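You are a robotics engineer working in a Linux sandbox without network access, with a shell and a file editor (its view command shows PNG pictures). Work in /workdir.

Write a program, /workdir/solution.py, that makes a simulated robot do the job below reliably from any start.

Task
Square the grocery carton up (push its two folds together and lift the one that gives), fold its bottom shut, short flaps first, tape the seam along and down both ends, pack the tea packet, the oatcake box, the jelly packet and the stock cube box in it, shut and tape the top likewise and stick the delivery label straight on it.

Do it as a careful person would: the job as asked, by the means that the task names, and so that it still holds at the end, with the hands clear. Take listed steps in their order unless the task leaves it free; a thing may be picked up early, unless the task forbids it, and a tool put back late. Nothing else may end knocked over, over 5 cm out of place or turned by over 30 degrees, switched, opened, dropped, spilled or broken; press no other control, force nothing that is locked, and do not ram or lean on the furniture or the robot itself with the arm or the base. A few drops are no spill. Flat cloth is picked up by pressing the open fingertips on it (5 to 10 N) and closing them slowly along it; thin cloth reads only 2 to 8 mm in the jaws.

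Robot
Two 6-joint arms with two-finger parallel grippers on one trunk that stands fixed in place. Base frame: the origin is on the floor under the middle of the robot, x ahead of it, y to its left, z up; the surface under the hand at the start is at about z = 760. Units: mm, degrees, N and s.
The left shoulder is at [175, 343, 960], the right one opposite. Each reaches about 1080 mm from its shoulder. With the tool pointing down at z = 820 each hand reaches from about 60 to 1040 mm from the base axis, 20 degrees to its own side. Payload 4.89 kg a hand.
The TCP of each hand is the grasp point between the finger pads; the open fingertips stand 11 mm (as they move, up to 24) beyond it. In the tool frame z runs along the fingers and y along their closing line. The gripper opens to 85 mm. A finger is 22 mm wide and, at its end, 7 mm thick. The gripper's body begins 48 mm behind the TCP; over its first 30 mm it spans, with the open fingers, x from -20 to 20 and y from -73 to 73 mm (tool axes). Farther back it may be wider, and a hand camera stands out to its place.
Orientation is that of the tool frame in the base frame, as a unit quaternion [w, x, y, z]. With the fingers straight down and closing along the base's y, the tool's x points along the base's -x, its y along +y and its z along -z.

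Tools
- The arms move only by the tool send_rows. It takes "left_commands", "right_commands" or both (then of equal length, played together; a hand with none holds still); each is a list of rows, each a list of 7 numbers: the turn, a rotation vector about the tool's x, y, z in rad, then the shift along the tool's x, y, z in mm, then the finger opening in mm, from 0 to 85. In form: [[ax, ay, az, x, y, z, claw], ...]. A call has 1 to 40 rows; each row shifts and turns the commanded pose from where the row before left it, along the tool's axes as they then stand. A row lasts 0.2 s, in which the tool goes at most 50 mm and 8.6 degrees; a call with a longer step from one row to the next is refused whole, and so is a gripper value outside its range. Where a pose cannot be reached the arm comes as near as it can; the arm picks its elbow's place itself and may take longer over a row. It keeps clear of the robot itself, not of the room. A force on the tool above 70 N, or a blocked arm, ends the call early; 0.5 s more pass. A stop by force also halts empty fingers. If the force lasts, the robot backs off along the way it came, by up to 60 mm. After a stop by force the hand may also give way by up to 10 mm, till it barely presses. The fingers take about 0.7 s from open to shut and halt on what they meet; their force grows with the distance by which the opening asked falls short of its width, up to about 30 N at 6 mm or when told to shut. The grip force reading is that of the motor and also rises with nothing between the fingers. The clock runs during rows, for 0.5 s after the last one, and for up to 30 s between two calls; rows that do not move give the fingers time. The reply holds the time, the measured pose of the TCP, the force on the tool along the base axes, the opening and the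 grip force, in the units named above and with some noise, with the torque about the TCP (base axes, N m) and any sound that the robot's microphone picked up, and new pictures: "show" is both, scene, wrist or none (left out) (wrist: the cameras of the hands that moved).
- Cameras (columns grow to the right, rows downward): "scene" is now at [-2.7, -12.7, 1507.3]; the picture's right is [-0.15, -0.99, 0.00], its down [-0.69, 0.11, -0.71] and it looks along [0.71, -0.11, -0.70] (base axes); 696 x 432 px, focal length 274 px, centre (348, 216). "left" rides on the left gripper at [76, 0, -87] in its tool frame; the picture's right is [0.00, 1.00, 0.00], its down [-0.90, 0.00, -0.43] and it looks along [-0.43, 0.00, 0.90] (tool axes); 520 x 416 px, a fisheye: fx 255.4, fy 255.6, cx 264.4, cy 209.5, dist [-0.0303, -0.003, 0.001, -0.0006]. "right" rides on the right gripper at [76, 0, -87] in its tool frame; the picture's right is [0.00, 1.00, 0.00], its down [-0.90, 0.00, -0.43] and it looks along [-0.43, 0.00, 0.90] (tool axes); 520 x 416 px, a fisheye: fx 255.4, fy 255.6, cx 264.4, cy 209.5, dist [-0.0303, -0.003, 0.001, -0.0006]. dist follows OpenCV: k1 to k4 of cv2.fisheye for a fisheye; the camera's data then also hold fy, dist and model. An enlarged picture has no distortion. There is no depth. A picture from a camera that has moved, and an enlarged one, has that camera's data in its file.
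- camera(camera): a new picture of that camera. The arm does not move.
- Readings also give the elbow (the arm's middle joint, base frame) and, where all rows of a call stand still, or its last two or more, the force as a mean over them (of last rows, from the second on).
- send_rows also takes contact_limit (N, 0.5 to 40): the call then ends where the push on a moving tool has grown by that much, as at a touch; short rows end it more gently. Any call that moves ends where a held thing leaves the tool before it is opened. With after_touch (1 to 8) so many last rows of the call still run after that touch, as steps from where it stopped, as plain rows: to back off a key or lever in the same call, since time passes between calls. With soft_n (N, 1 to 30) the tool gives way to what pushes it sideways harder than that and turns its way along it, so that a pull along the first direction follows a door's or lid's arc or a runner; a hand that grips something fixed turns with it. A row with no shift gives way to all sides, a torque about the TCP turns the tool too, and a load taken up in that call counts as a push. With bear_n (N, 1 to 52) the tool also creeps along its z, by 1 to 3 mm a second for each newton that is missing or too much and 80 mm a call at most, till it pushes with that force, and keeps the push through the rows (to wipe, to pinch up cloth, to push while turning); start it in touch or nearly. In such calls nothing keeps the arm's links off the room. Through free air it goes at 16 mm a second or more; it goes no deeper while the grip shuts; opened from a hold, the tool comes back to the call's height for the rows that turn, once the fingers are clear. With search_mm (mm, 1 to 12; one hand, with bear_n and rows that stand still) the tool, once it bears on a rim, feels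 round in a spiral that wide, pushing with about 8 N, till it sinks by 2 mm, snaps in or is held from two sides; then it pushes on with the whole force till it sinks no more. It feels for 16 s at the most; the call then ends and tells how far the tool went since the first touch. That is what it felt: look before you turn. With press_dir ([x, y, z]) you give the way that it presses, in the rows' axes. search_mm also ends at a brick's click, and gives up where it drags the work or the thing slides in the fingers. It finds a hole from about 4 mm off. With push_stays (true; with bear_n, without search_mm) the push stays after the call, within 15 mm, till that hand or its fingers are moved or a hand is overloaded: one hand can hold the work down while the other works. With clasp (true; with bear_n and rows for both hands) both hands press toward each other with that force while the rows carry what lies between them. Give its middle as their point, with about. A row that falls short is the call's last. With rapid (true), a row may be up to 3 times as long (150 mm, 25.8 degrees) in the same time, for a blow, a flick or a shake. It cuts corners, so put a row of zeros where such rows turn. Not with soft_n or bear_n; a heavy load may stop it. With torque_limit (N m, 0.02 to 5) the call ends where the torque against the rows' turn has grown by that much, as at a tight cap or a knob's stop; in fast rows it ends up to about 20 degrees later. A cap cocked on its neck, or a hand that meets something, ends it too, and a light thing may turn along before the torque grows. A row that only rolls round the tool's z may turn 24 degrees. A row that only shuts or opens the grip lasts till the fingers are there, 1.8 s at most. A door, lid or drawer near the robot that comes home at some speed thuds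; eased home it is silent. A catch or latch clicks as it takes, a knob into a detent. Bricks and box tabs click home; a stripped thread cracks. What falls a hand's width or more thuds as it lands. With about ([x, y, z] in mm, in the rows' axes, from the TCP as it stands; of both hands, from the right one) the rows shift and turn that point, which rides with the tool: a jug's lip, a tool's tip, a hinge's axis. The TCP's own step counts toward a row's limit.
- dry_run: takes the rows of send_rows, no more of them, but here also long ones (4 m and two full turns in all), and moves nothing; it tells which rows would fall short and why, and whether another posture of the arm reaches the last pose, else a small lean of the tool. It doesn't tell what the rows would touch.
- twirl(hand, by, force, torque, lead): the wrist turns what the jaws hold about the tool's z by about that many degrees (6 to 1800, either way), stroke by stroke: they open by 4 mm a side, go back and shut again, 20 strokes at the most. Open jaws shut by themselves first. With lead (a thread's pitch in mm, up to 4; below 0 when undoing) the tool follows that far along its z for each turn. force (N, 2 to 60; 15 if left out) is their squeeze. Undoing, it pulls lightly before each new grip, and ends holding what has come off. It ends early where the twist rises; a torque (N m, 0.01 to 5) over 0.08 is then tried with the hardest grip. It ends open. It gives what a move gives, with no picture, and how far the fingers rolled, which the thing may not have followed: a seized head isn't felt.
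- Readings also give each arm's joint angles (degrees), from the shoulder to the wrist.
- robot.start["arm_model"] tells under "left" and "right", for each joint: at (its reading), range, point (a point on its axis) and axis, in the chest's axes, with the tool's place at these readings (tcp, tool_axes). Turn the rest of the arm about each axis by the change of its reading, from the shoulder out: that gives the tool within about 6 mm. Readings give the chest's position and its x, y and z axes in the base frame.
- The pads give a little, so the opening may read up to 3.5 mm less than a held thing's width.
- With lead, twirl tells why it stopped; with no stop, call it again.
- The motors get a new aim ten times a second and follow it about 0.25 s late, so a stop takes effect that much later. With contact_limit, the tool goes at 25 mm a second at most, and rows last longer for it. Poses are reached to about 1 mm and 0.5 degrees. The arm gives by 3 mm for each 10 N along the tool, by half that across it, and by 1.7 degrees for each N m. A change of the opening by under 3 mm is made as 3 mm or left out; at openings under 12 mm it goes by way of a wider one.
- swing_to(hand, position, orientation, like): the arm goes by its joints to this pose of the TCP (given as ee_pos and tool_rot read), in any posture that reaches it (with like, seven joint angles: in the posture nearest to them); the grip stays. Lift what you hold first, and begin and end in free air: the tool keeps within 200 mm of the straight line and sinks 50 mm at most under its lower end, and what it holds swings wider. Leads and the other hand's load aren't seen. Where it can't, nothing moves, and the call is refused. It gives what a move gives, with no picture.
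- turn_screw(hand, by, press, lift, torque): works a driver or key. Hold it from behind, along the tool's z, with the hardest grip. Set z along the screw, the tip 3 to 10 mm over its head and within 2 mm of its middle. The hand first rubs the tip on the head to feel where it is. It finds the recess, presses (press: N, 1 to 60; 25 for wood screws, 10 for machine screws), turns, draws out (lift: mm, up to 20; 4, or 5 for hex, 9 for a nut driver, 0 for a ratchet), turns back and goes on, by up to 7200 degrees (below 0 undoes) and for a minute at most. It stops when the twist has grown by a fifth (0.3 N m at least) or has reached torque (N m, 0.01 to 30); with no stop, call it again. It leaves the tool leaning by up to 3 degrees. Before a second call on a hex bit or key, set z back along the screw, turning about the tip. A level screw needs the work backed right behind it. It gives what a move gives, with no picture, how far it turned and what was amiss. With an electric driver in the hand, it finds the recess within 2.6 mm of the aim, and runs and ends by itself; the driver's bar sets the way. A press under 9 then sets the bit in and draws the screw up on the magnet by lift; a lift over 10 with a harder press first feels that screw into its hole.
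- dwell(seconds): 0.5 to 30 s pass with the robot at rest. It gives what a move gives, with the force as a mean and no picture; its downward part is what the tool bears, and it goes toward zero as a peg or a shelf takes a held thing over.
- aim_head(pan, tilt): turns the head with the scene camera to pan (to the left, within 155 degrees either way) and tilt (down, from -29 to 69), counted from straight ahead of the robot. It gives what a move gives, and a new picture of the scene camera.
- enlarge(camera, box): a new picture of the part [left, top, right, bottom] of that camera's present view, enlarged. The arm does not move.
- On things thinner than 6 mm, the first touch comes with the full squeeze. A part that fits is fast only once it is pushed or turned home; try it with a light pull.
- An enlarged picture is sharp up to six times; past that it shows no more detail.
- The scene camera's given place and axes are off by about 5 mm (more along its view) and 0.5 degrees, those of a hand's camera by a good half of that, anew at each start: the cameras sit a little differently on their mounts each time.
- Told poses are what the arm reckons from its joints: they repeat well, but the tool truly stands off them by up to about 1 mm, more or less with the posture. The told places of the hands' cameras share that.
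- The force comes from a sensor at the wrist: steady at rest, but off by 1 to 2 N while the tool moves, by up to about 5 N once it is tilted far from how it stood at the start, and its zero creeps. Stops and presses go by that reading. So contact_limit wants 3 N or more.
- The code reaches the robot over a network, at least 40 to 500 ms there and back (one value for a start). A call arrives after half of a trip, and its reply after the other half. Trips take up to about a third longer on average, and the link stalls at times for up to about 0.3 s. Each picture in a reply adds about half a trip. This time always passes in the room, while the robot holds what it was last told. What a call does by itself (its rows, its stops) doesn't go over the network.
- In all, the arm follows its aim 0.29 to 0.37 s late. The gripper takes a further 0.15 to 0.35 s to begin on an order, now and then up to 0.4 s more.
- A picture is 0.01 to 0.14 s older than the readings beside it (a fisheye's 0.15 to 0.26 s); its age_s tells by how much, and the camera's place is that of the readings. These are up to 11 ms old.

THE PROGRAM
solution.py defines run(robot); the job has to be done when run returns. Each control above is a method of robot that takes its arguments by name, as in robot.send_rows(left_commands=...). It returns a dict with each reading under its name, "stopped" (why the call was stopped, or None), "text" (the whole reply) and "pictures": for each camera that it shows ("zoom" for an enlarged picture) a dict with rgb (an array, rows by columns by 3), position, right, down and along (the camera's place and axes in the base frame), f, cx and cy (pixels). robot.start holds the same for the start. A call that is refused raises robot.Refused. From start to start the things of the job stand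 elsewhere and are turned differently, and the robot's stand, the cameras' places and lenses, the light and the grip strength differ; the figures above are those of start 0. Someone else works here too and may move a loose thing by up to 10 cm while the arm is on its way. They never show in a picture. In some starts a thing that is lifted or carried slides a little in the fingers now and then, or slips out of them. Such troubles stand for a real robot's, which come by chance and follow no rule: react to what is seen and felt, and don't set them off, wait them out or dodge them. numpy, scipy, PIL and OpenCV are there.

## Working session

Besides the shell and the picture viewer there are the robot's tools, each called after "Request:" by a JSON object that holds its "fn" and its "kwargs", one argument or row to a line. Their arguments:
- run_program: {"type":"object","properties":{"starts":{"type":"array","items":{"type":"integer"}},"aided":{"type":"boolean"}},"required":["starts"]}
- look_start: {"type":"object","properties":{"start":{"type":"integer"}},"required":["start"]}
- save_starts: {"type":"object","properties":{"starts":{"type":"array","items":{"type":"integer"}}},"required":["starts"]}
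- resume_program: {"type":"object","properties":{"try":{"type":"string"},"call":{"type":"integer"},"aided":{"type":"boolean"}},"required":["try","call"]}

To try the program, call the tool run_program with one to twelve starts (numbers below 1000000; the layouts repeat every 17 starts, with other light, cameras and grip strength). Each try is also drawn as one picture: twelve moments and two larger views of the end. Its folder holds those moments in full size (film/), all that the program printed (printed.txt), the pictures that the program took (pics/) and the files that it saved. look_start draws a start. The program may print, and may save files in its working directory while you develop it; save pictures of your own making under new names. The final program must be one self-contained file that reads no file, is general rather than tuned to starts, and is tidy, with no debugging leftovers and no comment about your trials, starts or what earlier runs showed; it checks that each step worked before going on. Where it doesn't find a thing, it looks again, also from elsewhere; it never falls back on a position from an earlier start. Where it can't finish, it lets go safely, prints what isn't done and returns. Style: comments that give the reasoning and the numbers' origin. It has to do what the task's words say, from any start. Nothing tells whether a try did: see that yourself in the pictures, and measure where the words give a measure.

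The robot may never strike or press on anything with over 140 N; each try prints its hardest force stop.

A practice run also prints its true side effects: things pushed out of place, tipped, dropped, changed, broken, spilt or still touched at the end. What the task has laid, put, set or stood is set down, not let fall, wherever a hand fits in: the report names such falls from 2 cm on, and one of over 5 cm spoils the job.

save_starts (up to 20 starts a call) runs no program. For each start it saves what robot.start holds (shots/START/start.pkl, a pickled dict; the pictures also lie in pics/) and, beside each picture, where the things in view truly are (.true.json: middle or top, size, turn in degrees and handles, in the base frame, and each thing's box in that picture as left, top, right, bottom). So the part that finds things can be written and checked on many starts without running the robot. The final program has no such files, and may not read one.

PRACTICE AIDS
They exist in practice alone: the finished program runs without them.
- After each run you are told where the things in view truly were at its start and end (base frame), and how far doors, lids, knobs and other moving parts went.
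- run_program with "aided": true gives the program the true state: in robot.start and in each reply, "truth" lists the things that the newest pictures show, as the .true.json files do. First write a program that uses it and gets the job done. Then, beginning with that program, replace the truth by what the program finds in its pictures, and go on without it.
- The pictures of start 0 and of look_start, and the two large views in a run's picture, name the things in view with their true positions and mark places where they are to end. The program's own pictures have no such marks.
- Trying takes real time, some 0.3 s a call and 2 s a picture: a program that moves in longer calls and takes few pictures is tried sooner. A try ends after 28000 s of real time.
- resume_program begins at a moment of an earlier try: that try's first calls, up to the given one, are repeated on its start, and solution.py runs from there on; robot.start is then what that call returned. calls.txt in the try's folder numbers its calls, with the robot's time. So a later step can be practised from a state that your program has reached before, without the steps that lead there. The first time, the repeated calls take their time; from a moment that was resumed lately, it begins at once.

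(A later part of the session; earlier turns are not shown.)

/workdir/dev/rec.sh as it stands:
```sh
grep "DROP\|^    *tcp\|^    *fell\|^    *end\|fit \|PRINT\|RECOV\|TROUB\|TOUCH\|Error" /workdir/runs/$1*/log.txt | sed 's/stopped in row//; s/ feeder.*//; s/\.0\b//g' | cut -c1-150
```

```bash
cd /workdir/dev; cat sight.py eyes.py
```

```text
# ---------------------------------------------------------------- finding things in a picture

# Hue (middle and half width, degrees), then the ranges of saturation and brightness. They are wide, since light, glare
# and colour cast vary, and the carton's inside tints all things brown: colour only tells things apart, edges place them.
COLOURS = {"board": (32, 16, (0.17, 0.9), (0.1, 1)),
           "red": (6, 14, (0.18, 1), (0.25, 1)),
           "tape": (37, 12, (0.2, 1), (0.25, 1)),
           "blue": (215, 25, (0.16, 1), (0.2, 1)),
           "white": (0, 180, (0, 0.33), (0.5, 1)),
           "tea packet": (120, 35, (0.18, 1), (0.2, 1)),
           "oatcake box": (32, 10, (0.35, 1), (0.45, 1)),
           "jelly packet": (6, 13, (0.33, 1), (0.3, 1)),
           "stock cube box": (50, 13, (0.2, 0.9), (0.48, 1))}
DIRECTIONS = 12  # edges are told apart by their direction, in steps of 15 degrees


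class Sighting(namedtuple("Sighting", "spot shapes edges colours")):
    """Where a thing seems to lie, the shapes of its parts, and how well its edges and its colours show there (0 to 1)."""

    @property
    def clear(self):
        """Even the weaker edges show as steps of 3 in Lab, just over a camera's grain, and each colour at most of its marks."""
        return self.edges > 1 / 3 and self.colours > 0.5


def line(a, b, count=12):
    """Marks along an edge: rows of place, direction and kind (-1 for an edge, else the number of a colour)."""
    a, b = vec(*a), vec(*b)
    return np.array([[*(a + (b - a) * (i + 0.5) / count), *unit(b - a), -1] for i in range(count)])


def outline(u0, u1, v0, v1, h, count=12):
    corners = [(u0, v0, h), (u1, v0, h), (u1, v1, h), (u0, v1, h)]
    return np.vstack([line(corners[i - 1], corners[i], count) for i in range(4)])


def circle(u, v, h, radius, count=24):
    return np.array([[u + radius * cos(a), v + radius * sin(a), h, -sin(a), cos(a), 0, -1] for a in np.arange(count) * 360 / count])


def painted(colour, marks):
    """The same marks, asking for a colour there and not for an edge."""
    return np.column_stack([marks[:, :6], np.full(len(marks), list(COLOURS).index(colour))])


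def likeness(hsv, colour):
    """1 within a colour's ranges, fading to 0 over 8 degrees of hue or 0.08 of saturation or brightness."""
    hue, spread, *ranges = COLOURS[colour]
    like = np.clip((spread + 4 - np.abs((hsv[..., 0] - hue + 180) % 360 - 180)) / 8, 0, 1) if spread < 180 else 1.0
    for channel, (low, high) in zip((1, 2), ranges):
        like = like * np.clip(1 + np.minimum(hsv[..., channel] - low, high - hsv[..., channel]) / 0.08, 0, 1)
    return like


class Photo:
    """A hand camera's picture with its fisheye model."""

    FINGERS = 240  # the open fingers hide the rows below this one
    CIRCLE = 255  # the radius at which the lens's image ends (px)

    def __init__(self, picture, offset):
        self.rgb, self.lens = picture["rgb"], picture["dist"]
        self.eye = np.array(picture["position"], float) + offset
        self.axes = np.column_stack([picture["right"], picture["down"], picture["along"]])
        self.centre, self.focal = vec(picture["cx"], picture["cy"]), vec(picture["f"], picture["fy"])

    def pixels(self, points):
        ray = (points - self.eye) @ self.axes
        aside = np.hypot(ray[..., 0], ray[..., 1]) + 1e-9
        angle = np.arctan2(aside, ray[..., 2])
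        bent = angle * np.polyval([*self.lens[::-1], 1], angle ** 2)
        return self.centre + self.focal * ray[..., :2] * (bent / aside)[..., None]

    def sample(self, points):
        """The colours at an array of points, and which of them are in clear view."""
        at = self.pixels(points).astype(np.float32)
        seen = (at[..., 1] > 2) & (at[..., 1] < self.FINGERS) & (np.linalg.norm(at - self.centre, axis=-1) < self.CIRCLE)
        return cv2.remap(self.rgb.astype(np.float32) / 255, at, None, cv2.INTER_LINEAR, borderMode=cv2.BORDER_REPLICATE), seen


class Plan:
    """A photo redrawn as if the camera looked straight down, where moving a thing on the table only shifts its marks.

    It holds one map for each direction of an edge and one for each colour, all from 0 to 1.
    """

    FOCAL, HALF = 330.0, 400  # px: a little finer than the photo, and 50 degrees to each side
    UNSEEN = 0.3  # what is out of view neither draws a fit nor repels it

    def __init__(self, photo):
        self.photo, self.eye = photo, photo.eye
        x, y = np.meshgrid(*[np.arange(-self.HALF, self.HALF + 1) / self.FOCAL] * 2)
        rgb, seen = photo.sample(self.eye + np.dstack([x, y, -np.ones_like(x)]))
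        self.seen = cv2.erode(seen.astype(np.uint8), np.ones((7, 7)), borderValue=0) > 0
        # Shade changes lightness but hardly the tint, so the tint counts double.
        lab = cv2.cvtColor(rgb, cv2.COLOR_RGB2Lab) * np.float32([1, 2, 2])
        x, y = np.meshgrid(*[np.arange(-9.0, 10)] * 2)
        maps = []
        for angle in np.arange(DIRECTIONS) * 180 / DIRECTIONS:
            along, across = x * cos(angle) + y * sin(angle), y * cos(angle) - x * sin(angle)
            # The slope across the edge, smoothed over 4 px along it and over a camera's blur across it.
            kernel = across * np.exp(-(along / 4) ** 2 / 2 - (across / 1.3) ** 2 / 2)
            step = np.linalg.norm(cv2.filter2D(lab, -1, kernel * 2 / np.abs(kernel).sum()), axis=2)
            # A faint edge (a step of 6) counts half as much as the strongest, so that no single one decides.
            maps.append(step / (step + 6))
        hsv = cv2.cvtColor(cv2.GaussianBlur(rgb, (0, 0), 1.5), cv2.COLOR_RGB2HSV)
        maps += [likeness(hsv, colour) for colour in COLOURS]
        self.sharp = np.where(self.seen, np.array(maps, np.float32), np.float32(self.UNSEEN))
        self.broad = np.array([cv2.dilate(m, np.ones((5, 5))) for m in self.sharp[:DIRECTIONS]] + list(self.sharp[DIRECTIONS:]))

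    def lookup(self, marks, spot, shifts):
        """Map, row and column of each mark, for each shift of the spot along the base's x and y."""
        ray = spot.at(0, 0, 0) + marks[:, :3] @ spot.axes.T - self.eye
        way = marks[:, 3:6] @ spot.axes.T
        scale = self.FOCAL / np.maximum(-ray[:, 2], 20)
        flat = way[:, :2] + ray[:, :2] * (way[:, 2] * scale / self.FOCAL)[:, None]
        direction = np.rint(np.arctan2(flat[:, 1], flat[:, 0]) / math.pi * DIRECTIONS).astype(int) % DIRECTIONS
        column, row = (np.clip(np.rint((ray[:, i] + shifts[:, None]) * scale).astype(int) + self.HALF, 0, 2 * self.HALF) for i in (0, 1))
        return np.where(marks[:, 6] < 0, direction, DIRECTIONS + marks[:, 6].astype(int)), row[:, None], column[None]

    def search(self, maps, parts, guess, reach, step, swing, spin):
        """The best place on a grid for each heading, best first. Each part of a thing takes the shape that suits it best."""
        shifts, found = np.arange(-math.ceil(reach / step), math.ceil(reach / step) + 1) * step, []
        for by in np.arange(-math.ceil(swing / spin), math.ceil(swing / spin) + 1) * spin:
            spot = guess.moved(by=by)
            scores = [np.array([maps[self.lookup(marks, spot, shifts)].sum(-1) for marks in part.values()]) for part in parts]
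            total = sum(score.max(0) for score in scores)
            row, column = np.unravel_index(total.argmax(), total.shape)
            shapes = [list(part)[score[:, row, column].argmax()] for part, score in zip(parts, scores)]
            found.append((total.max(), Spot(spot.x + shifts[column], spot.y + shifts[row], spot.heading), shapes))
        return sorted(found, key=lambda f: -f[0])

    def fit(self, parts, guess, reach, swing):
        """Seek a thing (a list of parts, each a dict of shapes) within `reach` mm and `swing` degrees of a guess."""
        marks = np.vstack([next(iter(part.values())) for part in parts])
        # The first grid is as coarse as the broad maps allow: five pixels, also at the thing's far corners.
        step = 5 * (self.eye[2] - TABLE - marks[:, 2].max()) / self.FOCAL
        spin = math.degrees(1.5 * step / np.abs(marks[:, :2]).max())
        few = [dict(list(part.items())[::2 if len(part) > 3 else 1]) for part in parts]
        rough = self.search(self.broad, few, guess, reach, step, swing, spin)[:4]
        best = max((self.search(self.sharp, parts, f[1], 1.5 * step, step / 4, spin, spin / 3)[0] for f in rough), key=lambda f: f[0])
        _, spot, shapes = self.search(self.sharp, parts, best[1], step / 3, step / 12, spin / 3, spin / 12)[0]
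        return Sighting(spot, shapes, *self.judge(np.vstack([part[shape] for part, shape in zip(parts, shapes)]), spot))

    def judge(self, marks, spot):
        """How well the edges and the worst of the colours show at a spot; nothing counts unless half of it is in view."""
        index = self.lookup(marks, spot, np.zeros(1))
        value, seen, kind = self.sharp[index].ravel(), self.seen[index[1:]].ravel(), marks[:, 6]
        if min(seen[kind == k].mean() for k in set(kind)) < 0.5:
            return 0.0, 0.0
        # In a wrong place among straight-edged things many edges still match, so only the weakest third counts.
        edges = np.sort(value[seen & (kind < 0)])
        return edges[:len(edges) // 3].mean(), min(value[seen & (kind == k)].mean() for k in set(kind) - {-1})


def find_hub(photo, hub, axes):
    """The middle of the tape gun's hub and the gun's axes, from the dark ring between the red hub and the roll.

    Between two fingers the gun can slide, and turn about their closing line only: four unknowns.
    """
    bearing, radius = np.arange(0, 2 * math.pi, 0.08)[:, None], np.arange(10, 64, 0.2)
    for _ in range(3):
        points = hub + np.dstack([radius * np.cos(bearing), radius * np.sin(bearing)]) @ axes[:, :2].T
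        rgb, seen = photo.sample(points)
        hsv = cv2.cvtColor(cv2.blur(rgb, (5, 1)), cv2.COLOR_RGB2HSV)
        # Along each bearing, the ring is where it is darker than 3 mm (15 samples) farther in and farther out.
        inside, outside = np.roll(hsv, 15, 1), np.roll(hsv, -15, 1)
        ring = (np.minimum(inside, outside) - hsv)[..., 2] * likeness(inside, "red") * likeness(outside, "tape") * seen
        rays = (points[np.arange(len(ring)), ring.argmax(1)] - photo.eye)[ring.max(1) > 0.04]
        if len(rays) < len(ring) / 3:
            return None

        def misfit(x):
            middle, normal = hub + x[:3] - photo.eye, turn(axes[:, 1], x[3]) @ axes[:, 2]
            return np.linalg.norm(rays * (middle @ normal / (rays @ normal))[:, None] - middle, axis=1) - HUB_RADIUS

        x = least_squares(misfit, np.zeros(4), loss="soft_l1", f_scale=0.3).x
        hub, axes = hub + x[:3], turn(axes[:, 1], x[3]) @ axes
    return hub, axes


def bare_stretch(photo, carton, track):
    """At how many of these places (u, h) on the carton's middle line there is no tape.

    Tape is redder than the board beside it: its share of green is a tenth less, in light, shade and gloss alike.
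    The samples lie 8 mm or more from the seam and from the tape's borders.
    """
    across = [v * s for v in (8, 12, 16, 36, 40, 44) for s in (-1, 1)]
    rgb, _ = photo.sample(np.array([[carton.at(u, v, h) for v in across] for u, h in track]))
    tape, board = (part.sum(1)[:, 1] / part.sum(1)[:, 0] for part in np.split(rgb, 2, axis=1))
    return int(np.sum(tape > 0.96 * board))


# ---------------------------------------------------------------- what the things look like from above

def lying_carton(skews):
    """The open-ended tube on its front wall, with its end walls at one of these angles; 2 degrees is flat."""
    def shape(skew):
        left, high, far = WIDTH * cos(skew) - LENGTH / 2, WIDTH * sin(skew) + 2 * BOARD, WALL / 2 + FLAP
        foot, right = -LENGTH / 2 - BOARD * sin(skew), left + LENGTH
        marks = [line((right - 1, -far, high), (right - 1, far, high), 20), line((foot, -far, BOARD), (foot, far, BOARD), 20),
                 painted("board", outline(left + 12, right - 12, 12 - far, far - 12, high, 6))]
        for s in (-1, 1):
            marks += [line((left, s * far, high), (right, s * far, high), 16),
                      line((foot, s * (far - 2), 2 * BOARD), (left, s * (far - 2), high), 8),
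                      line((left, s * WALL / 2, high), (left, s * far, high), 5)]
        return np.vstack(marks)

    return [{skew: shape(skew) for skew in skews}]


def open_carton(end):
    """The carton with the four flaps of this end standing up: both borders of each flap's edge.

    These edges are so near the camera that a few millimetres of error in its height matter, so their height is fitted too.
    """
    def shape(high):
        u, v = LENGTH / 2, WIDTH / 2
        marks = [painted("board", outline(-u, u, -v, v, high - 25, 6))]
        for s in (-1, 1):
            for k in (0, BOARD):
                marks += [line((-u, s * (v + k), high), (u, s * (v + k), high), 16),
                          line((s * (u + k), -v, high - BOARD), (s * (u + k), v, high - BOARD))]
        return np.vstack(marks)

    return [{error: shape(RIM[end] + FLAP + error) for error in range(-9, 10, 3)}]


def ajar_carton(end):
    """The carton with its two long flaps sprung back part of the way; 0 degrees is upright, 90 shut."""
    across = vec(LENGTH / 2 - 2, 0, 0)

    def flap(s, angle):
        up, out = vec(0, -s * sin(angle), cos(angle)), vec(0, s * cos(angle), sin(angle)) * BOARD
        crease = vec(0, s * (FLANK - BOARD / 2), RIM[end]) + out / 2
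        tip, face = crease + up * FLAP, crease + up * 60
        return np.vstack([line(tip - across, tip + across), line(tip - out - across, tip - out + across),
                          line(crease - across, crease + across, 16), *[line(crease + k * across, tip + k * across, 10) for k in (-1, 1)],
                          painted("board", line(face - across * 0.8, face + across * 0.8, 8))])

    return [{angle: flap(s, angle) for angle in np.arange(24, 76, 1.5)} for s in (-1, 1)]


def shut_carton(end):
    """The closed end, with the two borders of the tape or with the bare seam."""
    top = RIM[end] + BOARD / 2
    body = np.vstack([outline(1.5 - END, END - 1.5, -FLANK, FLANK, top, 16), painted("board", outline(-105, 105, -70, 70, top, 6))])
    return [{0: body}, {v: np.vstack([line((-END, s * v, top), (END, s * v, top)) for s in (-1, 1)]) for v in (TAPE / 2, 1.5)}]


def carton_on_side():
    """The carton on its side, the open top towards the robot: a wall and its flap face up."""
    u, near, far, top = LENGTH / 2, -WALL / 2 - FLAP, WALL / 2 + BOARD / 2, 2 * FLANK
    return [{0: np.vstack([outline(-u - 1, u + 1, near, far, top, 16),
                           painted("board", outline(12 - u, u - 12, near + 12, far - 12, top, 6))])}]


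def packet(name, floor):
    """One of the goods, face up: a coloured top with a white name panel, which takes the same share of each."""
    long, wide, high = GOODS[name]
    u, v, h = long / 2, wide / 2, floor + high
    return [{0: np.vstack([outline(-u, u, -v, v, h, 10), outline(-0.92 * u, 0.92 * u, -0.33 * v, 0.74 * v, h, 6),
                           *[painted(name, line((-0.9 * u, k * v, h), (0.9 * u, k * v, h), 8)) for k in (-0.88, -0.42, 0.87)],
                           *[painted("white", line((-0.8 * u, k * v, h), (0.8 * u, k * v, h), 4)) for k in (-0.2, 0.62)]])}]


def tape_gun():
    """The gun on its side, about the middle of its handle: a red hub in the roll of tape, and the handle's two sides."""
    u, v, h = HANDLE[1] - HUB[1], HUB[0] - HANDLE[0], GUN_HEIGHT + HUB[2]
    top = GUN_HEIGHT + HANDLE[2]
    return [{0: np.vstack([circle(u, v, h, HUB_RADIUS), circle(u, v, h, ROLL_RADIUS), painted("red", circle(u, v, h, 28, 10)),
                           painted("tape", circle(u, v, h, 46, 10)),
                           *[line((k, -60, top - 3), (k, 60, top - 3), 14) for k in (-HANDLE_WIDTH / 2, HANDLE_WIDTH / 2)]])}]


def fallen_gun():
    """The gun however it has come to rest, about the free end of its handle: that bar, its end, and the roll beyond it.

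    The handle may lean on something and so look larger, hence its width and the place of its end are left open.
    """
    u, v, h = HUB[1] - HANDLE[1], HUB[0] - HANDLE_END, GUN_HEIGHT + HANDLE[2]

    def bar(half):
        return np.vstack([*[line((k, 15, h), (k, 90, h), 16) for k in (-half, half)], painted("red", line((0, 15, h), (0, 90, h)))])

    def end(k):
        return np.vstack([line((-8, k, h), (8, k, h), 6), painted("red", line((-6, k + 5, h), (6, k + 5, h), 4))])

    def roll(side):
        """The quarter that is farthest from the handle's line, which the gun's steel plate doesn't hide from either side."""
        rim, ring = (np.roll(circle(side * u, v, h + 10, r, 48), 6 if side > 0 else 30, 0)[:12] for r in (ROLL_RADIUS, 46))
        return np.vstack([rim, painted("tape", ring)])

    band = [line((k, v - 45, h + 20), (k, v + 25, h + 20), 12 if k == 0 else 6) for k in (-TAPE / 2, TAPE / 2, 0)]
    return [{width: bar(width / 2) for width in (22, 28, 34, 40)}, {k: end(k) for k in range(-30, 16, 3)},
            {"hub up": roll(-1), "on edge": np.vstack([*band[:2], painted("tape", band[2])]), "plate up": roll(1)}]


def label(h, slopes=((0, 0),), overhang=0):
    """The label, its blue heading (from 90 mm on) towards +v and its other end at the height h.

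    Held by that end, it starts at a slope and sags by a further angle, as a beam does under its own weight.
    What overhangs the feeder is white on the white table, and has no edges to go by.
    """
    def shape(slope, sag):
        u, part = LABEL[0] / 2, np.arange(0.5, LABEL[1]) / LABEL[1]
        angles = np.radians(slope + sag * (1 - (1 - part) ** 3))
        spine = np.cumsum(np.column_stack([0 * part, np.cos(angles), -np.sin(angles)]), axis=0) + vec(0, -LABEL[1] / 2, h)

        def at(across, along):
            return spine[along] + vec(across, 0, 0)

        return np.vstack([*[line(at(-u, k), at(u, k), 10) for k in (0, 90, 113) if k >= overhang],
                          *[line(at(s * u, k), at(s * u, k + 28), 4) for s in (-1, 1) for k in range(overhang, 85, 28)],
                          *[painted("blue", line(at(-u, k), at(u, k), 6)) for k in (94, 109)],
                          *[painted("white", line(at(k, 30), at(k, 85), 6)) for k in (3 - u, u - 3)]])

    return [{slope: shape(*slope) for slope in slopes}]


# ---------------------------------------------------------------- looking

BASE = Spot(0, 0, 0)
CAMERA_AT = vec(76, 0, -87)  # in the tool frame, as the task gives it
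# At this height of the TCP the hands pass over the carton however it stands (272 mm with all flaps out).
CRUISE = 320.0

# Each state of the carton: what it looks like, and from where (u, v, h) it just fills the camera's view.
# The squared tube is seen from its left, since from above its skew hardly shows.
CARTON = {"flat": (lying_carton([2]), (85, 0, 440)),
          "skewed": (lying_carton(range(14, 67)), (40, 0, 490)),
          "square": (lying_carton(range(68, 93)), (-180, 0, 500)),
          "on its side": (carton_on_side(), (0, -42, 500)),
          **{end + " " + state: (model(end), (0, 0, RIM[end] + 305))
             for end in RIM for state, model in (("open", open_carton), ("ajar", ajar_carton), ("shut", shut_carton))}}
# The other things: what each looks like, and the hand that works with it.
THINGS = {**{name: (packet(name, TRAY_FLOOR), "left") for name in GOODS},
          "tape gun": (tape_gun(), "right"), "fallen gun": (fallen_gun(), "right"), "label": (label(FEEDER, overhang=28), "right")}


def home(hand):
    """Where a hand waits: outside its shoulder and out of the other camera's view of the carton."""
    return BASE.tip((SIDE[hand] * 400, 560, CRUISE + 10), -UP, (0, -1, 0), 85)


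def aloft(pose):
    """A pose raised to the cruising height, where the arms reach only about 760 mm ahead."""
    x, y, z = pose[0]
    return (vec(min(x, 760), y, max(z, TABLE + CRUISE)), *pose[1:])


class Eyes(Rig):
    """Finds the things with the hands' cameras and keeps where each was last seen."""

    def __init__(self, robot):
        super().__init__(robot)
        self.offset = {h: np.zeros(3) for h in HANDS}  # how far each camera sits off its told place, in the tool frame
        self.spots = {}
        self.carton, self.state, self.skew = None, "flat", 2.0
        self.plan = None  # the newest look

    def fly(self, hand, pose):
        """Up, across and down to a pose."""
        ends, over = (self.pose(hand), pose), []
        if np.linalg.norm((ends[0][0] - ends[1][0])[:2]) > 40:
            over = [aloft(end) for end in ends if end[0][2] < TABLE + CRUISE - 15]
        self.travel(**{hand: over + [pose]})

    def rest(self, *hands):
        """Park the hands high and to their sides, out of each other's way."""
        ways = {h: [aloft(self.pose(h)), home(h)] for h in hands if np.linalg.norm(self.pose(h)[0] - home(h)[0]) > 10}
        if ways:
            self.travel(**ways)

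    def photo(self, hand):
        # A picture may be 0.26 s old and the arm 0.37 s late: let it stand first.
        self.move(**{hand: [self.here(hand)]})
        return Photo(self.robot.camera(camera=hand)["pictures"][hand], self.pose(hand)[1] @ self.offset[hand])

    def look(self, hand, eye, side):
        """Look down from `eye`, or from as near to it as the arm reaches, with the camera on the hand's side at that bearing."""
        self.rest(*[h for h in HANDS if h != hand and h not in self.carries])
        inward = unit(self.arm[hand].point[1] - eye)
        shortcuts = [(nearer, swing) for nearer in range(0, 300, 15) for swing in range(-60, 61, 15)]
        for nearer, swing in sorted(shortcuts, key=lambda s: s[0] + abs(s[1])):
            # The camera sees from 21 degrees outside the tool's axis to the fingertips, 32 inside: a lean of 6 evens that out.
            out = vec(cos(side + swing), sin(side + swing), 0)
            R = frame(out * sin(6) - UP * cos(6), out)
            pose = eye + inward * nearer - R @ CAMERA_AT, R, 85
            if self.arm[hand].reaches(pose):
                self.fly(hand, pose)
                self.plan = Plan(self.photo(hand))
                return self.plan
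        raise Trouble("the %s camera cannot get to where it has to look" % hand)

    def find(self, name, hand, looks, state, guess, side):
        """Look until a thing shows clearly, in one of its states, from right where that state is best seen.

        It may have been moved by 100 mm since the last look; if it doesn't show within that, look from all round, and
        allow any turn. Seen from within 30 mm of the right place, an error of 5 mm in height shifts it by half a millimetre.
        """
        for u, v in ((0, 0), (0, -120), (0, 120), (-160, 0), (160, 0)):
            spot = guess.moved(u, v)
            for _ in range(3):
                eye = spot.at(*looks[state][1])
                plan = self.look(hand, eye, side)
                fits = {key: plan.fit(parts, spot, 110, 90 if u or v else 24) for key, (parts, _) in looks.items()}
                best = max(fits, key=lambda key: fits[key].edges * fits[key].clear)
                if not fits[best].clear:
                    break
                state, spot = best, fits[best].spot
                if np.linalg.norm(spot.at(*looks[state][1]) - eye) < 30:
                    return state, fits[best]
        raise Trouble("the %s is nowhere to be seen" % name)

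    def see(self, name):
        """Find one of the other things anew, from 330 mm above the table, where a pixel is about a millimetre."""
        parts, hand = THINGS[name]
        self.spots[name] = self.find(name, hand, {name: (parts, (0, 0, 330))}, name, self.spots[name], 90)[1].spot
        return self.spots[name]

    def see_carton(self, *states):
        """Find the carton, and tell which of these states it is in."""
        expected = self.state if self.state in states else states[0]
        self.state, seen = self.find("carton", "left", {s: CARTON[s] for s in states}, expected, self.carton, self.carton.heading)
        self.carton, self.skew = seen.spot, seen.shapes[0]
        return self.state

    def scan(self, hand, names, swing=45):
        """Look over the part of the table that a hand reaches, 600 mm at a time, till all these things are found."""
        missing = set(names)
        for ahead, aside in ((780, 300), (780, 550), (780, 50), (650, 300), (900, 300)):
            middle = BASE.moved(SIDE[hand] * aside, ahead)
            plan = self.look(hand, middle.at(0, 0, 520), -SIDE[hand] * 25)
            for name in sorted(missing):
                seen = plan.fit(THINGS[name][0], middle, 300, swing)
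                if seen.clear:
                    self.spots[name] = seen.spot
                    missing.remove(name)
            if not missing:
                return
        raise Trouble("nowhere to be seen: " + ", ".join(missing))

    def calibrate(self, name):
        """Find the few millimetres by which a camera sits off its told place, from three looks at one thing.

        An error across the view changes sign when the hand is rolled by half a turn; one along it shows as parallax.
        """
        parts, hand = THINGS[name]
        height = TABLE + parts[0][0][:, 2].mean()
        for _ in range(3):
            spot, rows, places = self.see(name), [], []
            for v, side in ((120, 90), (-120, 90), (0, -90)):
                plan = self.look(hand, spot.at(0, v, 330), side)
                seen = plan.fit(parts, spot, 25, 6)
                places += [seen.spot.x, seen.spot.y]
                slant = (places[-2:] - plan.eye[:2]) / (plan.eye[2] - height)
                rows.append(np.hstack([np.eye(2), -np.column_stack([np.eye(2), slant]) @ self.pose(hand)[1]]))
            (_, _, *offset), misfit, *_ = np.linalg.lstsq(np.vstack(rows), places, rcond=None)
            # The task says about 3 mm on each axis. At over 18 in all, or if the looks don't agree, the thing itself has moved.
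            if seen.clear and misfit < 3 ** 2 and np.linalg.norm(offset) < 18:
                self.offset[hand] += offset
                return
        raise Trouble("the looks at the %s don't agree" % name)
```

View /tmp/m.png

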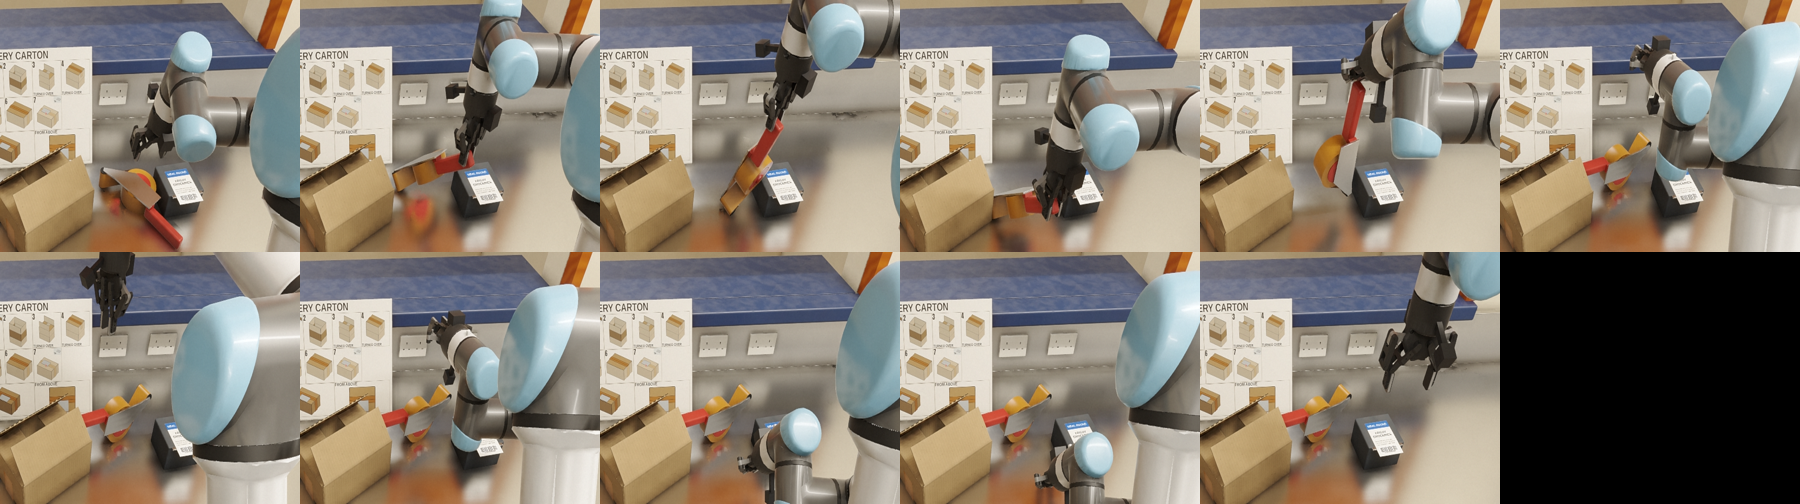

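```bash
cd /workdir; bash dev/rec.sh 055 | tail -30; echo; sed -n '/^41[0-9] /,$p' runs/058_start5004/log.txt | grep -v "^    fit" | cut -c1-170 | head -130
```

```text
    fit gun_is_back (655.1, -334.4, -3 deg) [0] q 0.15 0.30 0.0s
    fit fallen gun (709.1, -499.2, 68.1 deg) [40, -15, 'on edge'] q 0.80 1.00 2.3s
    fit fallen gun (710.2, -475.9, 64.9 deg) [40, -15, 'plate up'] q 0.62 0.46 0.3s
    fit fallen gun (776.5, -501.2, 151.9 deg) [22, 15, 'hub up'] q 0.24 0.43 0.7s
    fit fallen gun (704.2, -492.2, 66.7 deg) [40, -21, 'on edge'] q 0.63 0.97 0.9s
    fit fallen gun (701.1, -501.2, 65.1 deg) [40, 12, 'on edge'] q 0.00 0.00 0.8s
    fit fallen gun (667.1, -457.8, 59.6 deg) [22, 12, 'plate up'] q 0.34 0.35 0.9s
    fit fallen gun (744.6, -486.6, 155.4 deg) [40, -24, 'hub up'] q 0.18 0.56 0.9s
PRINT Trouble: the fallen gun is nowhere to be seen
    fit gun_is_back (655.5, -350.7, 3.2 deg) [0] q 0.16 0.30 0.0s
    fit fallen gun (714.4, -485.7, 67.9 deg) [40, -30, 'on edge'] q 0.79 1.00 2.3s
    fit fallen gun (697.1, -506.5, 65 deg) [40, 15, 'on edge'] q 0.79 0.53 0.3s
474 t1308 touch:295<fetch_gun:1320 |r 714,-471,856 e0.4,-0.7,85.7 F-0.4,-0.7,1 w56  13 (right hand): TOUCH
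486 t1334 touch:295<fetch_gun:1334 |r 634,-352,788 e-0.9,-0.8,21.8 F1.5,0.7,-0.1 w34  19 (right hand): TOUCH
    fit gun_is_back (670.3, -327.2, 2.3 deg) [0] q 0.17 0.41 0.0s
    fit fallen gun (622, -355.2, 27.5 deg) [22, 6, 'plate up'] q 0.81 1.00 2.3s
    fit fallen gun (612.3, -356.6, 27.3 deg) [22, 3, 'plate up'] q 0.84 1.00 0.3s
509 t1386 touch:295<fetch_gun:1320 |r 637,-345,780 e-0.4,-0.8,9.8 F0.4,-0.5,0.7 w56  28 (right hand): TOUCH
523 t1413 touch:295<fetch_gun:1334 |r 634,-352,817 e-1.2,-0.5,51.3 F1.2,0.7,-2.2 w22  9 (right hand): TOUCH
    fit gun_is_back (684.9, -348, 2.7 deg) [0] q 0.79 0.99 0.0s
RECOVERED True
    end gun [776, -327, 789] yaw 3 tilt 0 handle [[683, -349, 789]]

410 t1198 watched:1704<fetch_gun:1320 |r 600,-420,1080 F-0.3,-0.1,-0.3 w35
411 t1200 watched:1704<fetch_gun:1320 |r 600,-420,910 F-0.1,-0.6,0.0 w35
412 t1204 watched:1704<touch:295 |r 601,-420,819 e1.0,0.5,49.2 F0.4,-0.8,0.7 w35 stopped in row 20 (right hand): TOUCH
413 t1205 watched:1704<fetch_gun:1323 |r 601,-420,824 F0.0,0.0,-0.9 w35
414 t1207 watched:1704<grip:290 |r 601,-420,825 F0.1,-0.3,-1.0 w0
PRINT Trouble: the tape gun's handle is not between the fingers
415 t1210 watched:1704<grip:290 |l 561,400,1100 F0.2,0.6,-0.1 w85 |r 601,-420,825 F0.1,-0.1,-0.7 w30
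416 t1211 watched:1704<withdraw:899 |r 601,-419,880 F0.0,-0.6,-0.5 w30
417 t1218 watched:1704<rest:728 |r 561,-400,1100 F0.2,-0.3,-0.5 w85
418 t1222 watched:1704<gun_is_back:1289 |r 670,-415,996 F0.3,-0.7,-0.2 w85
419 t1223 watched:1704<gun_is_back:1289 |r 669,-415,996 F0.6,-0.6,-0.1 w85
420 t0 gun_is_back:1289<recover:1690 camera btf=52 bw=91 ftf=44 rtf=88 rw=89
    MOVED red tape gun 717.0,-363.0,787.0,33.0,176.0 -> 713.0,-359.0,787.0,33.0,176.0
421 t1233 watched:1704<scan:789 |r 720,-272,1185 F0.0,-0.6,-0.8 w85
422 t1234 watched:1704<scan:789 |r 720,-272,1185 F0.4,-0.7,-1.1 w85
423 t0 scan:789<fetch_gun:1299 camera btf=52 bw=91 ftf=44 ltf=88 rtf=88 rw=89
424 t1240 watched:1704<fetch_gun:1302 |r 544,-370,1066 F0.2,0.5,-0.6 w85
425 t1241 watched:1704<fetch_gun:1302 |r 544,-370,1066 F0.2,0.3,-0.7 w85
426 t0 fetch_gun:1302<recover:1690 camera btf=52 bw=91 rtf=88 rw=89
   SEEN fallen gun fallen gun err 2.8,-2.5 0.3
427 t1251 watched:1704<fetch_gun:1320 |r 595,-417,909 F0.2,-1.1,-0.8 w36
428 t1252 watched:1704<fetch_gun:1320 |r 595,-417,910 F-0.2,-0.9,-0.5 w36
429 t1258 watched:1704<touch:295 |r 594,-416,783 e-0.8,-0.1,13.1 F0.1,-0.3,0.6 w36 stopped in row 28 (right hand): TOUCH
430 t1259 watched:1704<fetch_gun:1323 |r 594,-416,788 F-0.4,-0.7,-0.9 w36
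431 t1261 watched:1704<grip:290 |r 594,-416,789 F-0.6,-0.8,-1.1 w22
432 t1262 watched:1704<grip:290 |r 594,-416,789 F-0.3,-0.7,-1.2 w22
433 t1267 watched:1704<fetch_gun:1333 |r 661,-373,982 F0.1,-0.6,-2.4 w22
434 t0 gun_state:1680<watched:1705 enlarge btf=52 bw=91 ftf=44 ltf=88 rtf=88 rw=89
      tcp [ 661. -373.  982.] w22.0 f7 gun [754.0, -332.0, 875.0] yaw 34.0 tilt 139 handle [[686.0, -356.0, 936.0]] feeder [744.0, -479.0, 797.0]
435 t1268 watched:1704<fetch_gun:1336 |r 661,-373,1066 e-191.0,-36.6,8.1 F-0.1,-0.1,-3.8 w22 stopped in row 4 (right hand): the held thing left the tool
436 t0 gun_state:1680<watched:1705 enlarge btf=52 bw=91 ftf=44 rtf=88 rw=89
      tcp [ 661. -373. 1066.] w22.0 f6 gun [711.0, -374.0, 914.0] yaw 23.0 tilt 109 handle [[672.0, -371.0, 1001.0]] feeder [744.0, -479.0, 797.0]
PRINT Trouble: the fallen gun slipped out of the fingers
437 t1270 watched:1704<grip:290 |l 561,400,1100 F0.4,1.4,0.2 w85 |r 661,-373,1066 F0.0,-0.4,-0.7 w34
438 t1272 watched:1704<withdraw:899 |r 652,-373,1121 F0.2,-0.3,-1.1 w34
439 t1278 watched:1704<rest:728 |r 560,-400,1100 F0.1,-0.5,-1.0 w85
440 t1282 watched:1704<gun_is_back:1289 |r 670,-416,995 F0.0,-1.3,-0.6 w85
441 t1283 watched:1704<gun_is_back:1289 |r 670,-416,995 F0.3,-1.1,-0.3 w85
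442 t0 gun_is_back:1289<recover:1690 camera btf=52 bw=91 ftf=44 rtf=88 rw=89
443 t1292 watched:1704<scan:789 |r 721,-271,1185 F-0.2,-0.5,-1.0 w85
444 t1293 watched:1704<scan:789 |r 721,-271,1185 F-0.3,-0.7,-0.8 w85
445 t0 scan:789<fetch_gun:1299 camera btf=52 bw=91 ftf=44 ltf=88 rtf=88 rw=89
446 t1300 watched:1704<fetch_gun:1302 |r 558,-260,1065 F0.0,-0.3,-0.5 w85
447 t1301 watched:1704<fetch_gun:1302 |r 558,-260,1065 F0.4,-0.2,-0.8 w85
448 t0 fetch_gun:1302<recover:1690 camera btf=52 bw=91 ftf=44 ltf=88 lw=89 rtf=88 rw=89
449 t1304 watched:1704<fetch_gun:1302 |r 433,-255,1066 F0.4,-0.3,-0.8 w85
450 t1305 watched:1704<fetch_gun:1302 |r 434,-255,1066 F0.2,-0.2,-0.6 w85
451 t0 fetch_gun:1302<recover:1690 camera btf=52 bw=91 ftf=44 ltf=88 rtf=88 rw=89
   SEEN fallen gun fallen gun err 4.7,-1.9 1.0
452 t1316 watched:1704<fetch_gun:1320 |r 448,-318,911 F0.3,-0.6,-0.5 w35
453 t1317 watched:1704<fetch_gun:1320 |r 448,-318,911 F0.4,-0.8,-0.5 w35
454 t1323 watched:1704<touch:295 |r 449,-320,770 e1.2,-2.0,0.1 F0.4,-0.9,-0.5 w35
455 t1324 watched:1704<fetch_gun:1323 |r 449,-320,776 e1.1,-1.9,0.0 F0.1,-0.9,-1.0 w35
456 t1326 watched:1704<grip:290 |r 449,-320,776 e1.1,-1.9,0.0 F-0.3,-1.0,-0.8 w22
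457 t1327 watched:1704<grip:290 |r 449,-320,776 e1.1,-1.9,0.0 F-0.1,-0.5,-0.9 w22
458 t1331 watched:1704<fetch_gun:1333 |r 525,-294,970 F-0.5,-0.8,-3.0 w22
459 t0 gun_state:1680<watched:1705 enlarge btf=52 bw=91 ftf=44 ltf=88 lw=89 rtf=88 rw=89
      tcp [ 525. -294.  970.] w22.0 f9 gun [634.0, -278.0, 877.0] yaw 18.0 tilt 138 handle [[562.0, -282.0, 939.0]] feeder [744.0, -479.0, 797.0]
460 t1340 watched:1704<fetch_gun:1336 |r 686,-314,1139 F0.9,1.3,-4.2 w23
461 t0 gun_state:1680<watched:1705 enlarge btf=52 bw=91 ftf=44 ltf=88 rtf=88 rw=89
      tcp [ 686. -314. 1139.] w22.8 f10 gun [684.0, -306.0, 975.0] yaw -12.0 tilt 83 handle [[676.0, -320.0, 1069.0]] feeder [744.0, -479.0, 797.0]
462 t1342 watched:1704<fetch_gun:1336 |r 851,-336,1104 e-1.2,0.1,45.8 F0.4,1.7,0.8 w19 stopped in row 10 (right hand): the held thing left the tool
463 t0 gun_state:1680<watched:1705 enlarge btf=51 bw=91 ftf=44 lw=89 rtf=88 rw=89
      tcp [ 851. -336. 1104.] w19.2 f0 gun [810.0, -264.0, 830.0] yaw -63.0 tilt 90 handle [[769.0, -185.0, 865.0]] feeder [744.0, -479.0, 797.0]
PRINT Trouble: the fallen gun slipped out of the fingers
464 t1345 watched:1704<grip:290 |l 561,400,1100 F0.0,0.0,-0.3 w85 |r 851,-336,1103 F0.4,1.6,1.3 w31
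465 t1349 watched:1704<rest:728 |r 560,-400,1101 F0.1,-0.4,-0.6 w85
466 t1353 watched:1704<gun_is_back:1289 |r 670,-415,995 F-0.1,-1.1,-0.3 w85
467 t1354 watched:1704<gun_is_back:1289 |r 670,-415,995 F0.1,-1.0,0.1 w85
468 t0 gun_is_back:1289<recover:1690 camera btf=51 bw=91 ftf=44 lw=89 rtf=88 rw=89
469 t1364 watched:1704<scan:789 |r 720,-272,1185 F-0.1,-0.4,-0.8 w85
470 t1364 watched:1704<scan:789 |r 720,-272,1185 F0.5,-0.5,-0.6 w85
471 t0 scan:789<fetch_gun:1299 camera btf=51 bw=91 ftf=44 ltf=88 lw=89 rtf=88 rw=89
472 t1377 watched:1704<fetch_gun:1302 |r 695,-163,1066 F0.8,-1.2,-0.2 w85
473 t1378 watched:1704<fetch_gun:1302 |r 695,-163,1066 F0.3,-1.2,-0.2 w85
474 t1379 watched:1704<fetch_gun:1302 |r 695,-163,1066 F0.5,-1.2,-0.6 w85
475 t0 fetch_gun:1302<recover:1690 camera btf=51 bw=91 fbf=90 ftf=44 lbf=90 ltf=88 lw=89 rtf=88 rw=89
   SEEN fallen gun fallen gun err 1.7,16.3 0.9
476 t1384 watched:1704<fetch_gun:1320 |r 750,-150,910 F0.7,-1.0,0.9 w53
477 t1386 watched:1704<touch:295 |r 751,-150,906 e0.1,0.7,135.9 F-0.1,-1.2,1.1 w54 stopped in row 3 (right hand): TOUCH
478 t1386 watched:1704<fetch_gun:1323 |r 751,-150,911 F-0.6,-1.1,-0.7 w54
479 t1388 watched:1704<grip:290 |r 751,-151,918 e0.0,-0.6,5.7 F0.7,-0.7,11.0 w26
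480 t1390 watched:1704<grip:290 |r 752,-150,918 e0.8,-0.2,6.3 F1.2,-0.5,2.7 w25
481 t1394 watched:1704<fetch_gun:1333 |r 788,-222,1105 F0.1,-0.5,-1.2 w24
482 t0 gun_state:1680<watched:1705 enlarge btf=52 bw=91 fbf=90 ftf=44 ltf=88 rtf=88 rw=89
    MOVED grocery carton 785.0,5.0,812.0,-61.0,90.0 -> 787.0,11.0,812.0,-59.0,90.0
    MOVED stock cube box 743.0,-94.0,808.0,-61.0,0.0 -> 749.0,-90.0,808.0,-58.0,0.0
      tcp [ 788. -222. 1105.] w24.0 f0 gun [810.0, -264.0, 830.0] yaw -64.0 tilt 90 handle [[771.0, -184.0, 865.0]] feeder [744.0, -479.0, 797.0]
483 t1401 watched:1704<fetch_gun:1336 |r 853,-336,1057 F0.2,1.8,0.7 w24
484 t0 gun_state:1680<watched:1705 enlarge btf=52 bw=91 ftf=44 lw=89 rtf=88 rw=89
      tcp [ 853. -336. 1057.] w24.0 f0 gun [810.0, -264.0, 830.0] yaw -64.0 tilt 90 handle [[771.0, -184.0, 865.0]] feeder [744.0, -479.0, 797.0]
485 t1407 watched:1704<fetch_gun:1337 |r 632,-351,835 F0.9,0.0,0.1 w24
486 t0 gun_state:1680<watched:1705 enlarge btf=52 bw=91 fbf=90 ftf=44 lbf=90 ltf=88 rtf=88 rw=89
      tcp [ 632. -351.  835.] w24.0 f0 gun [810.0, -264.0, 830.0] yaw -64.0 tilt 90 handle [[771.0, -184.0, 865.0]] feeder [744.0, -479.0, 797.0]
487 t1412 watched:1704<touch:295 |r 632,-351,786 e1.2,0.7,19.6 F1.1,0.0,0.3 w24 stopped in row 20 (right hand): TOUCH
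488 t0 gun_state:1680<watched:1705 enlarge btf=52 bw=91 fbf=90 ftf=44 lbf=90 ltf=88 rtf=88 rw=89
      tcp [ 632. -351.  786.] w24.0 f0 gun [810.0, -264.0, 830.0] yaw -64.0 tilt 90 handle [[771.0, -184.0, 865.0]] feeder [744.0, -479.0, 797.0]
489 t1415 watched:1704<grip:290 |r 632,-351,786 F0.3,0.3,-0.1 w56
490 t1417 watched:1704<fetch_gun:1345 |r 577,-355,869 F0.1,-0.3,-0.8 w56
491 t1423 watched:1704<gun_is_back:1289 |r 670,-416,995 F-0.4,-1.0,-0.2 w85
492 t1424 watched:1704<gun_is_back:1289 |r 670,-416,996 F-0.1,-1.2,-0.4 w85
493 t0 gun_is_back:1289<recover:1690 camera btf=52 bw=91 ftf=44 lw=89 rtf=88 rw=89
RECOVERED False
494 t1427 watched:1704<grip:290 |l 561,400,1100 F0.5,0.5,-0.1 w85 |r 670,-416,996 F-0.3,-1.3,-0.5 w85
495 t1429 watched:1704<withdraw:899 |r 670,-421,1051 F-0.2,-1.2,-1.0 w85
496 t1433 watched:1704<rest:728 |r 561,-401,1100 F-0.1,-0.6,-0.8 w85
497 t0 gun_state:1680<recover:1693 enlarge btf=52 bw=91 lw=89 rtf=88 rw=89
    end gun [810.0, -264.0, 830.0] yaw -64.0 tilt 90 handle [[771.0, -184.0, 865.0]] feeder [744.0, -479.0, 797.0]
```

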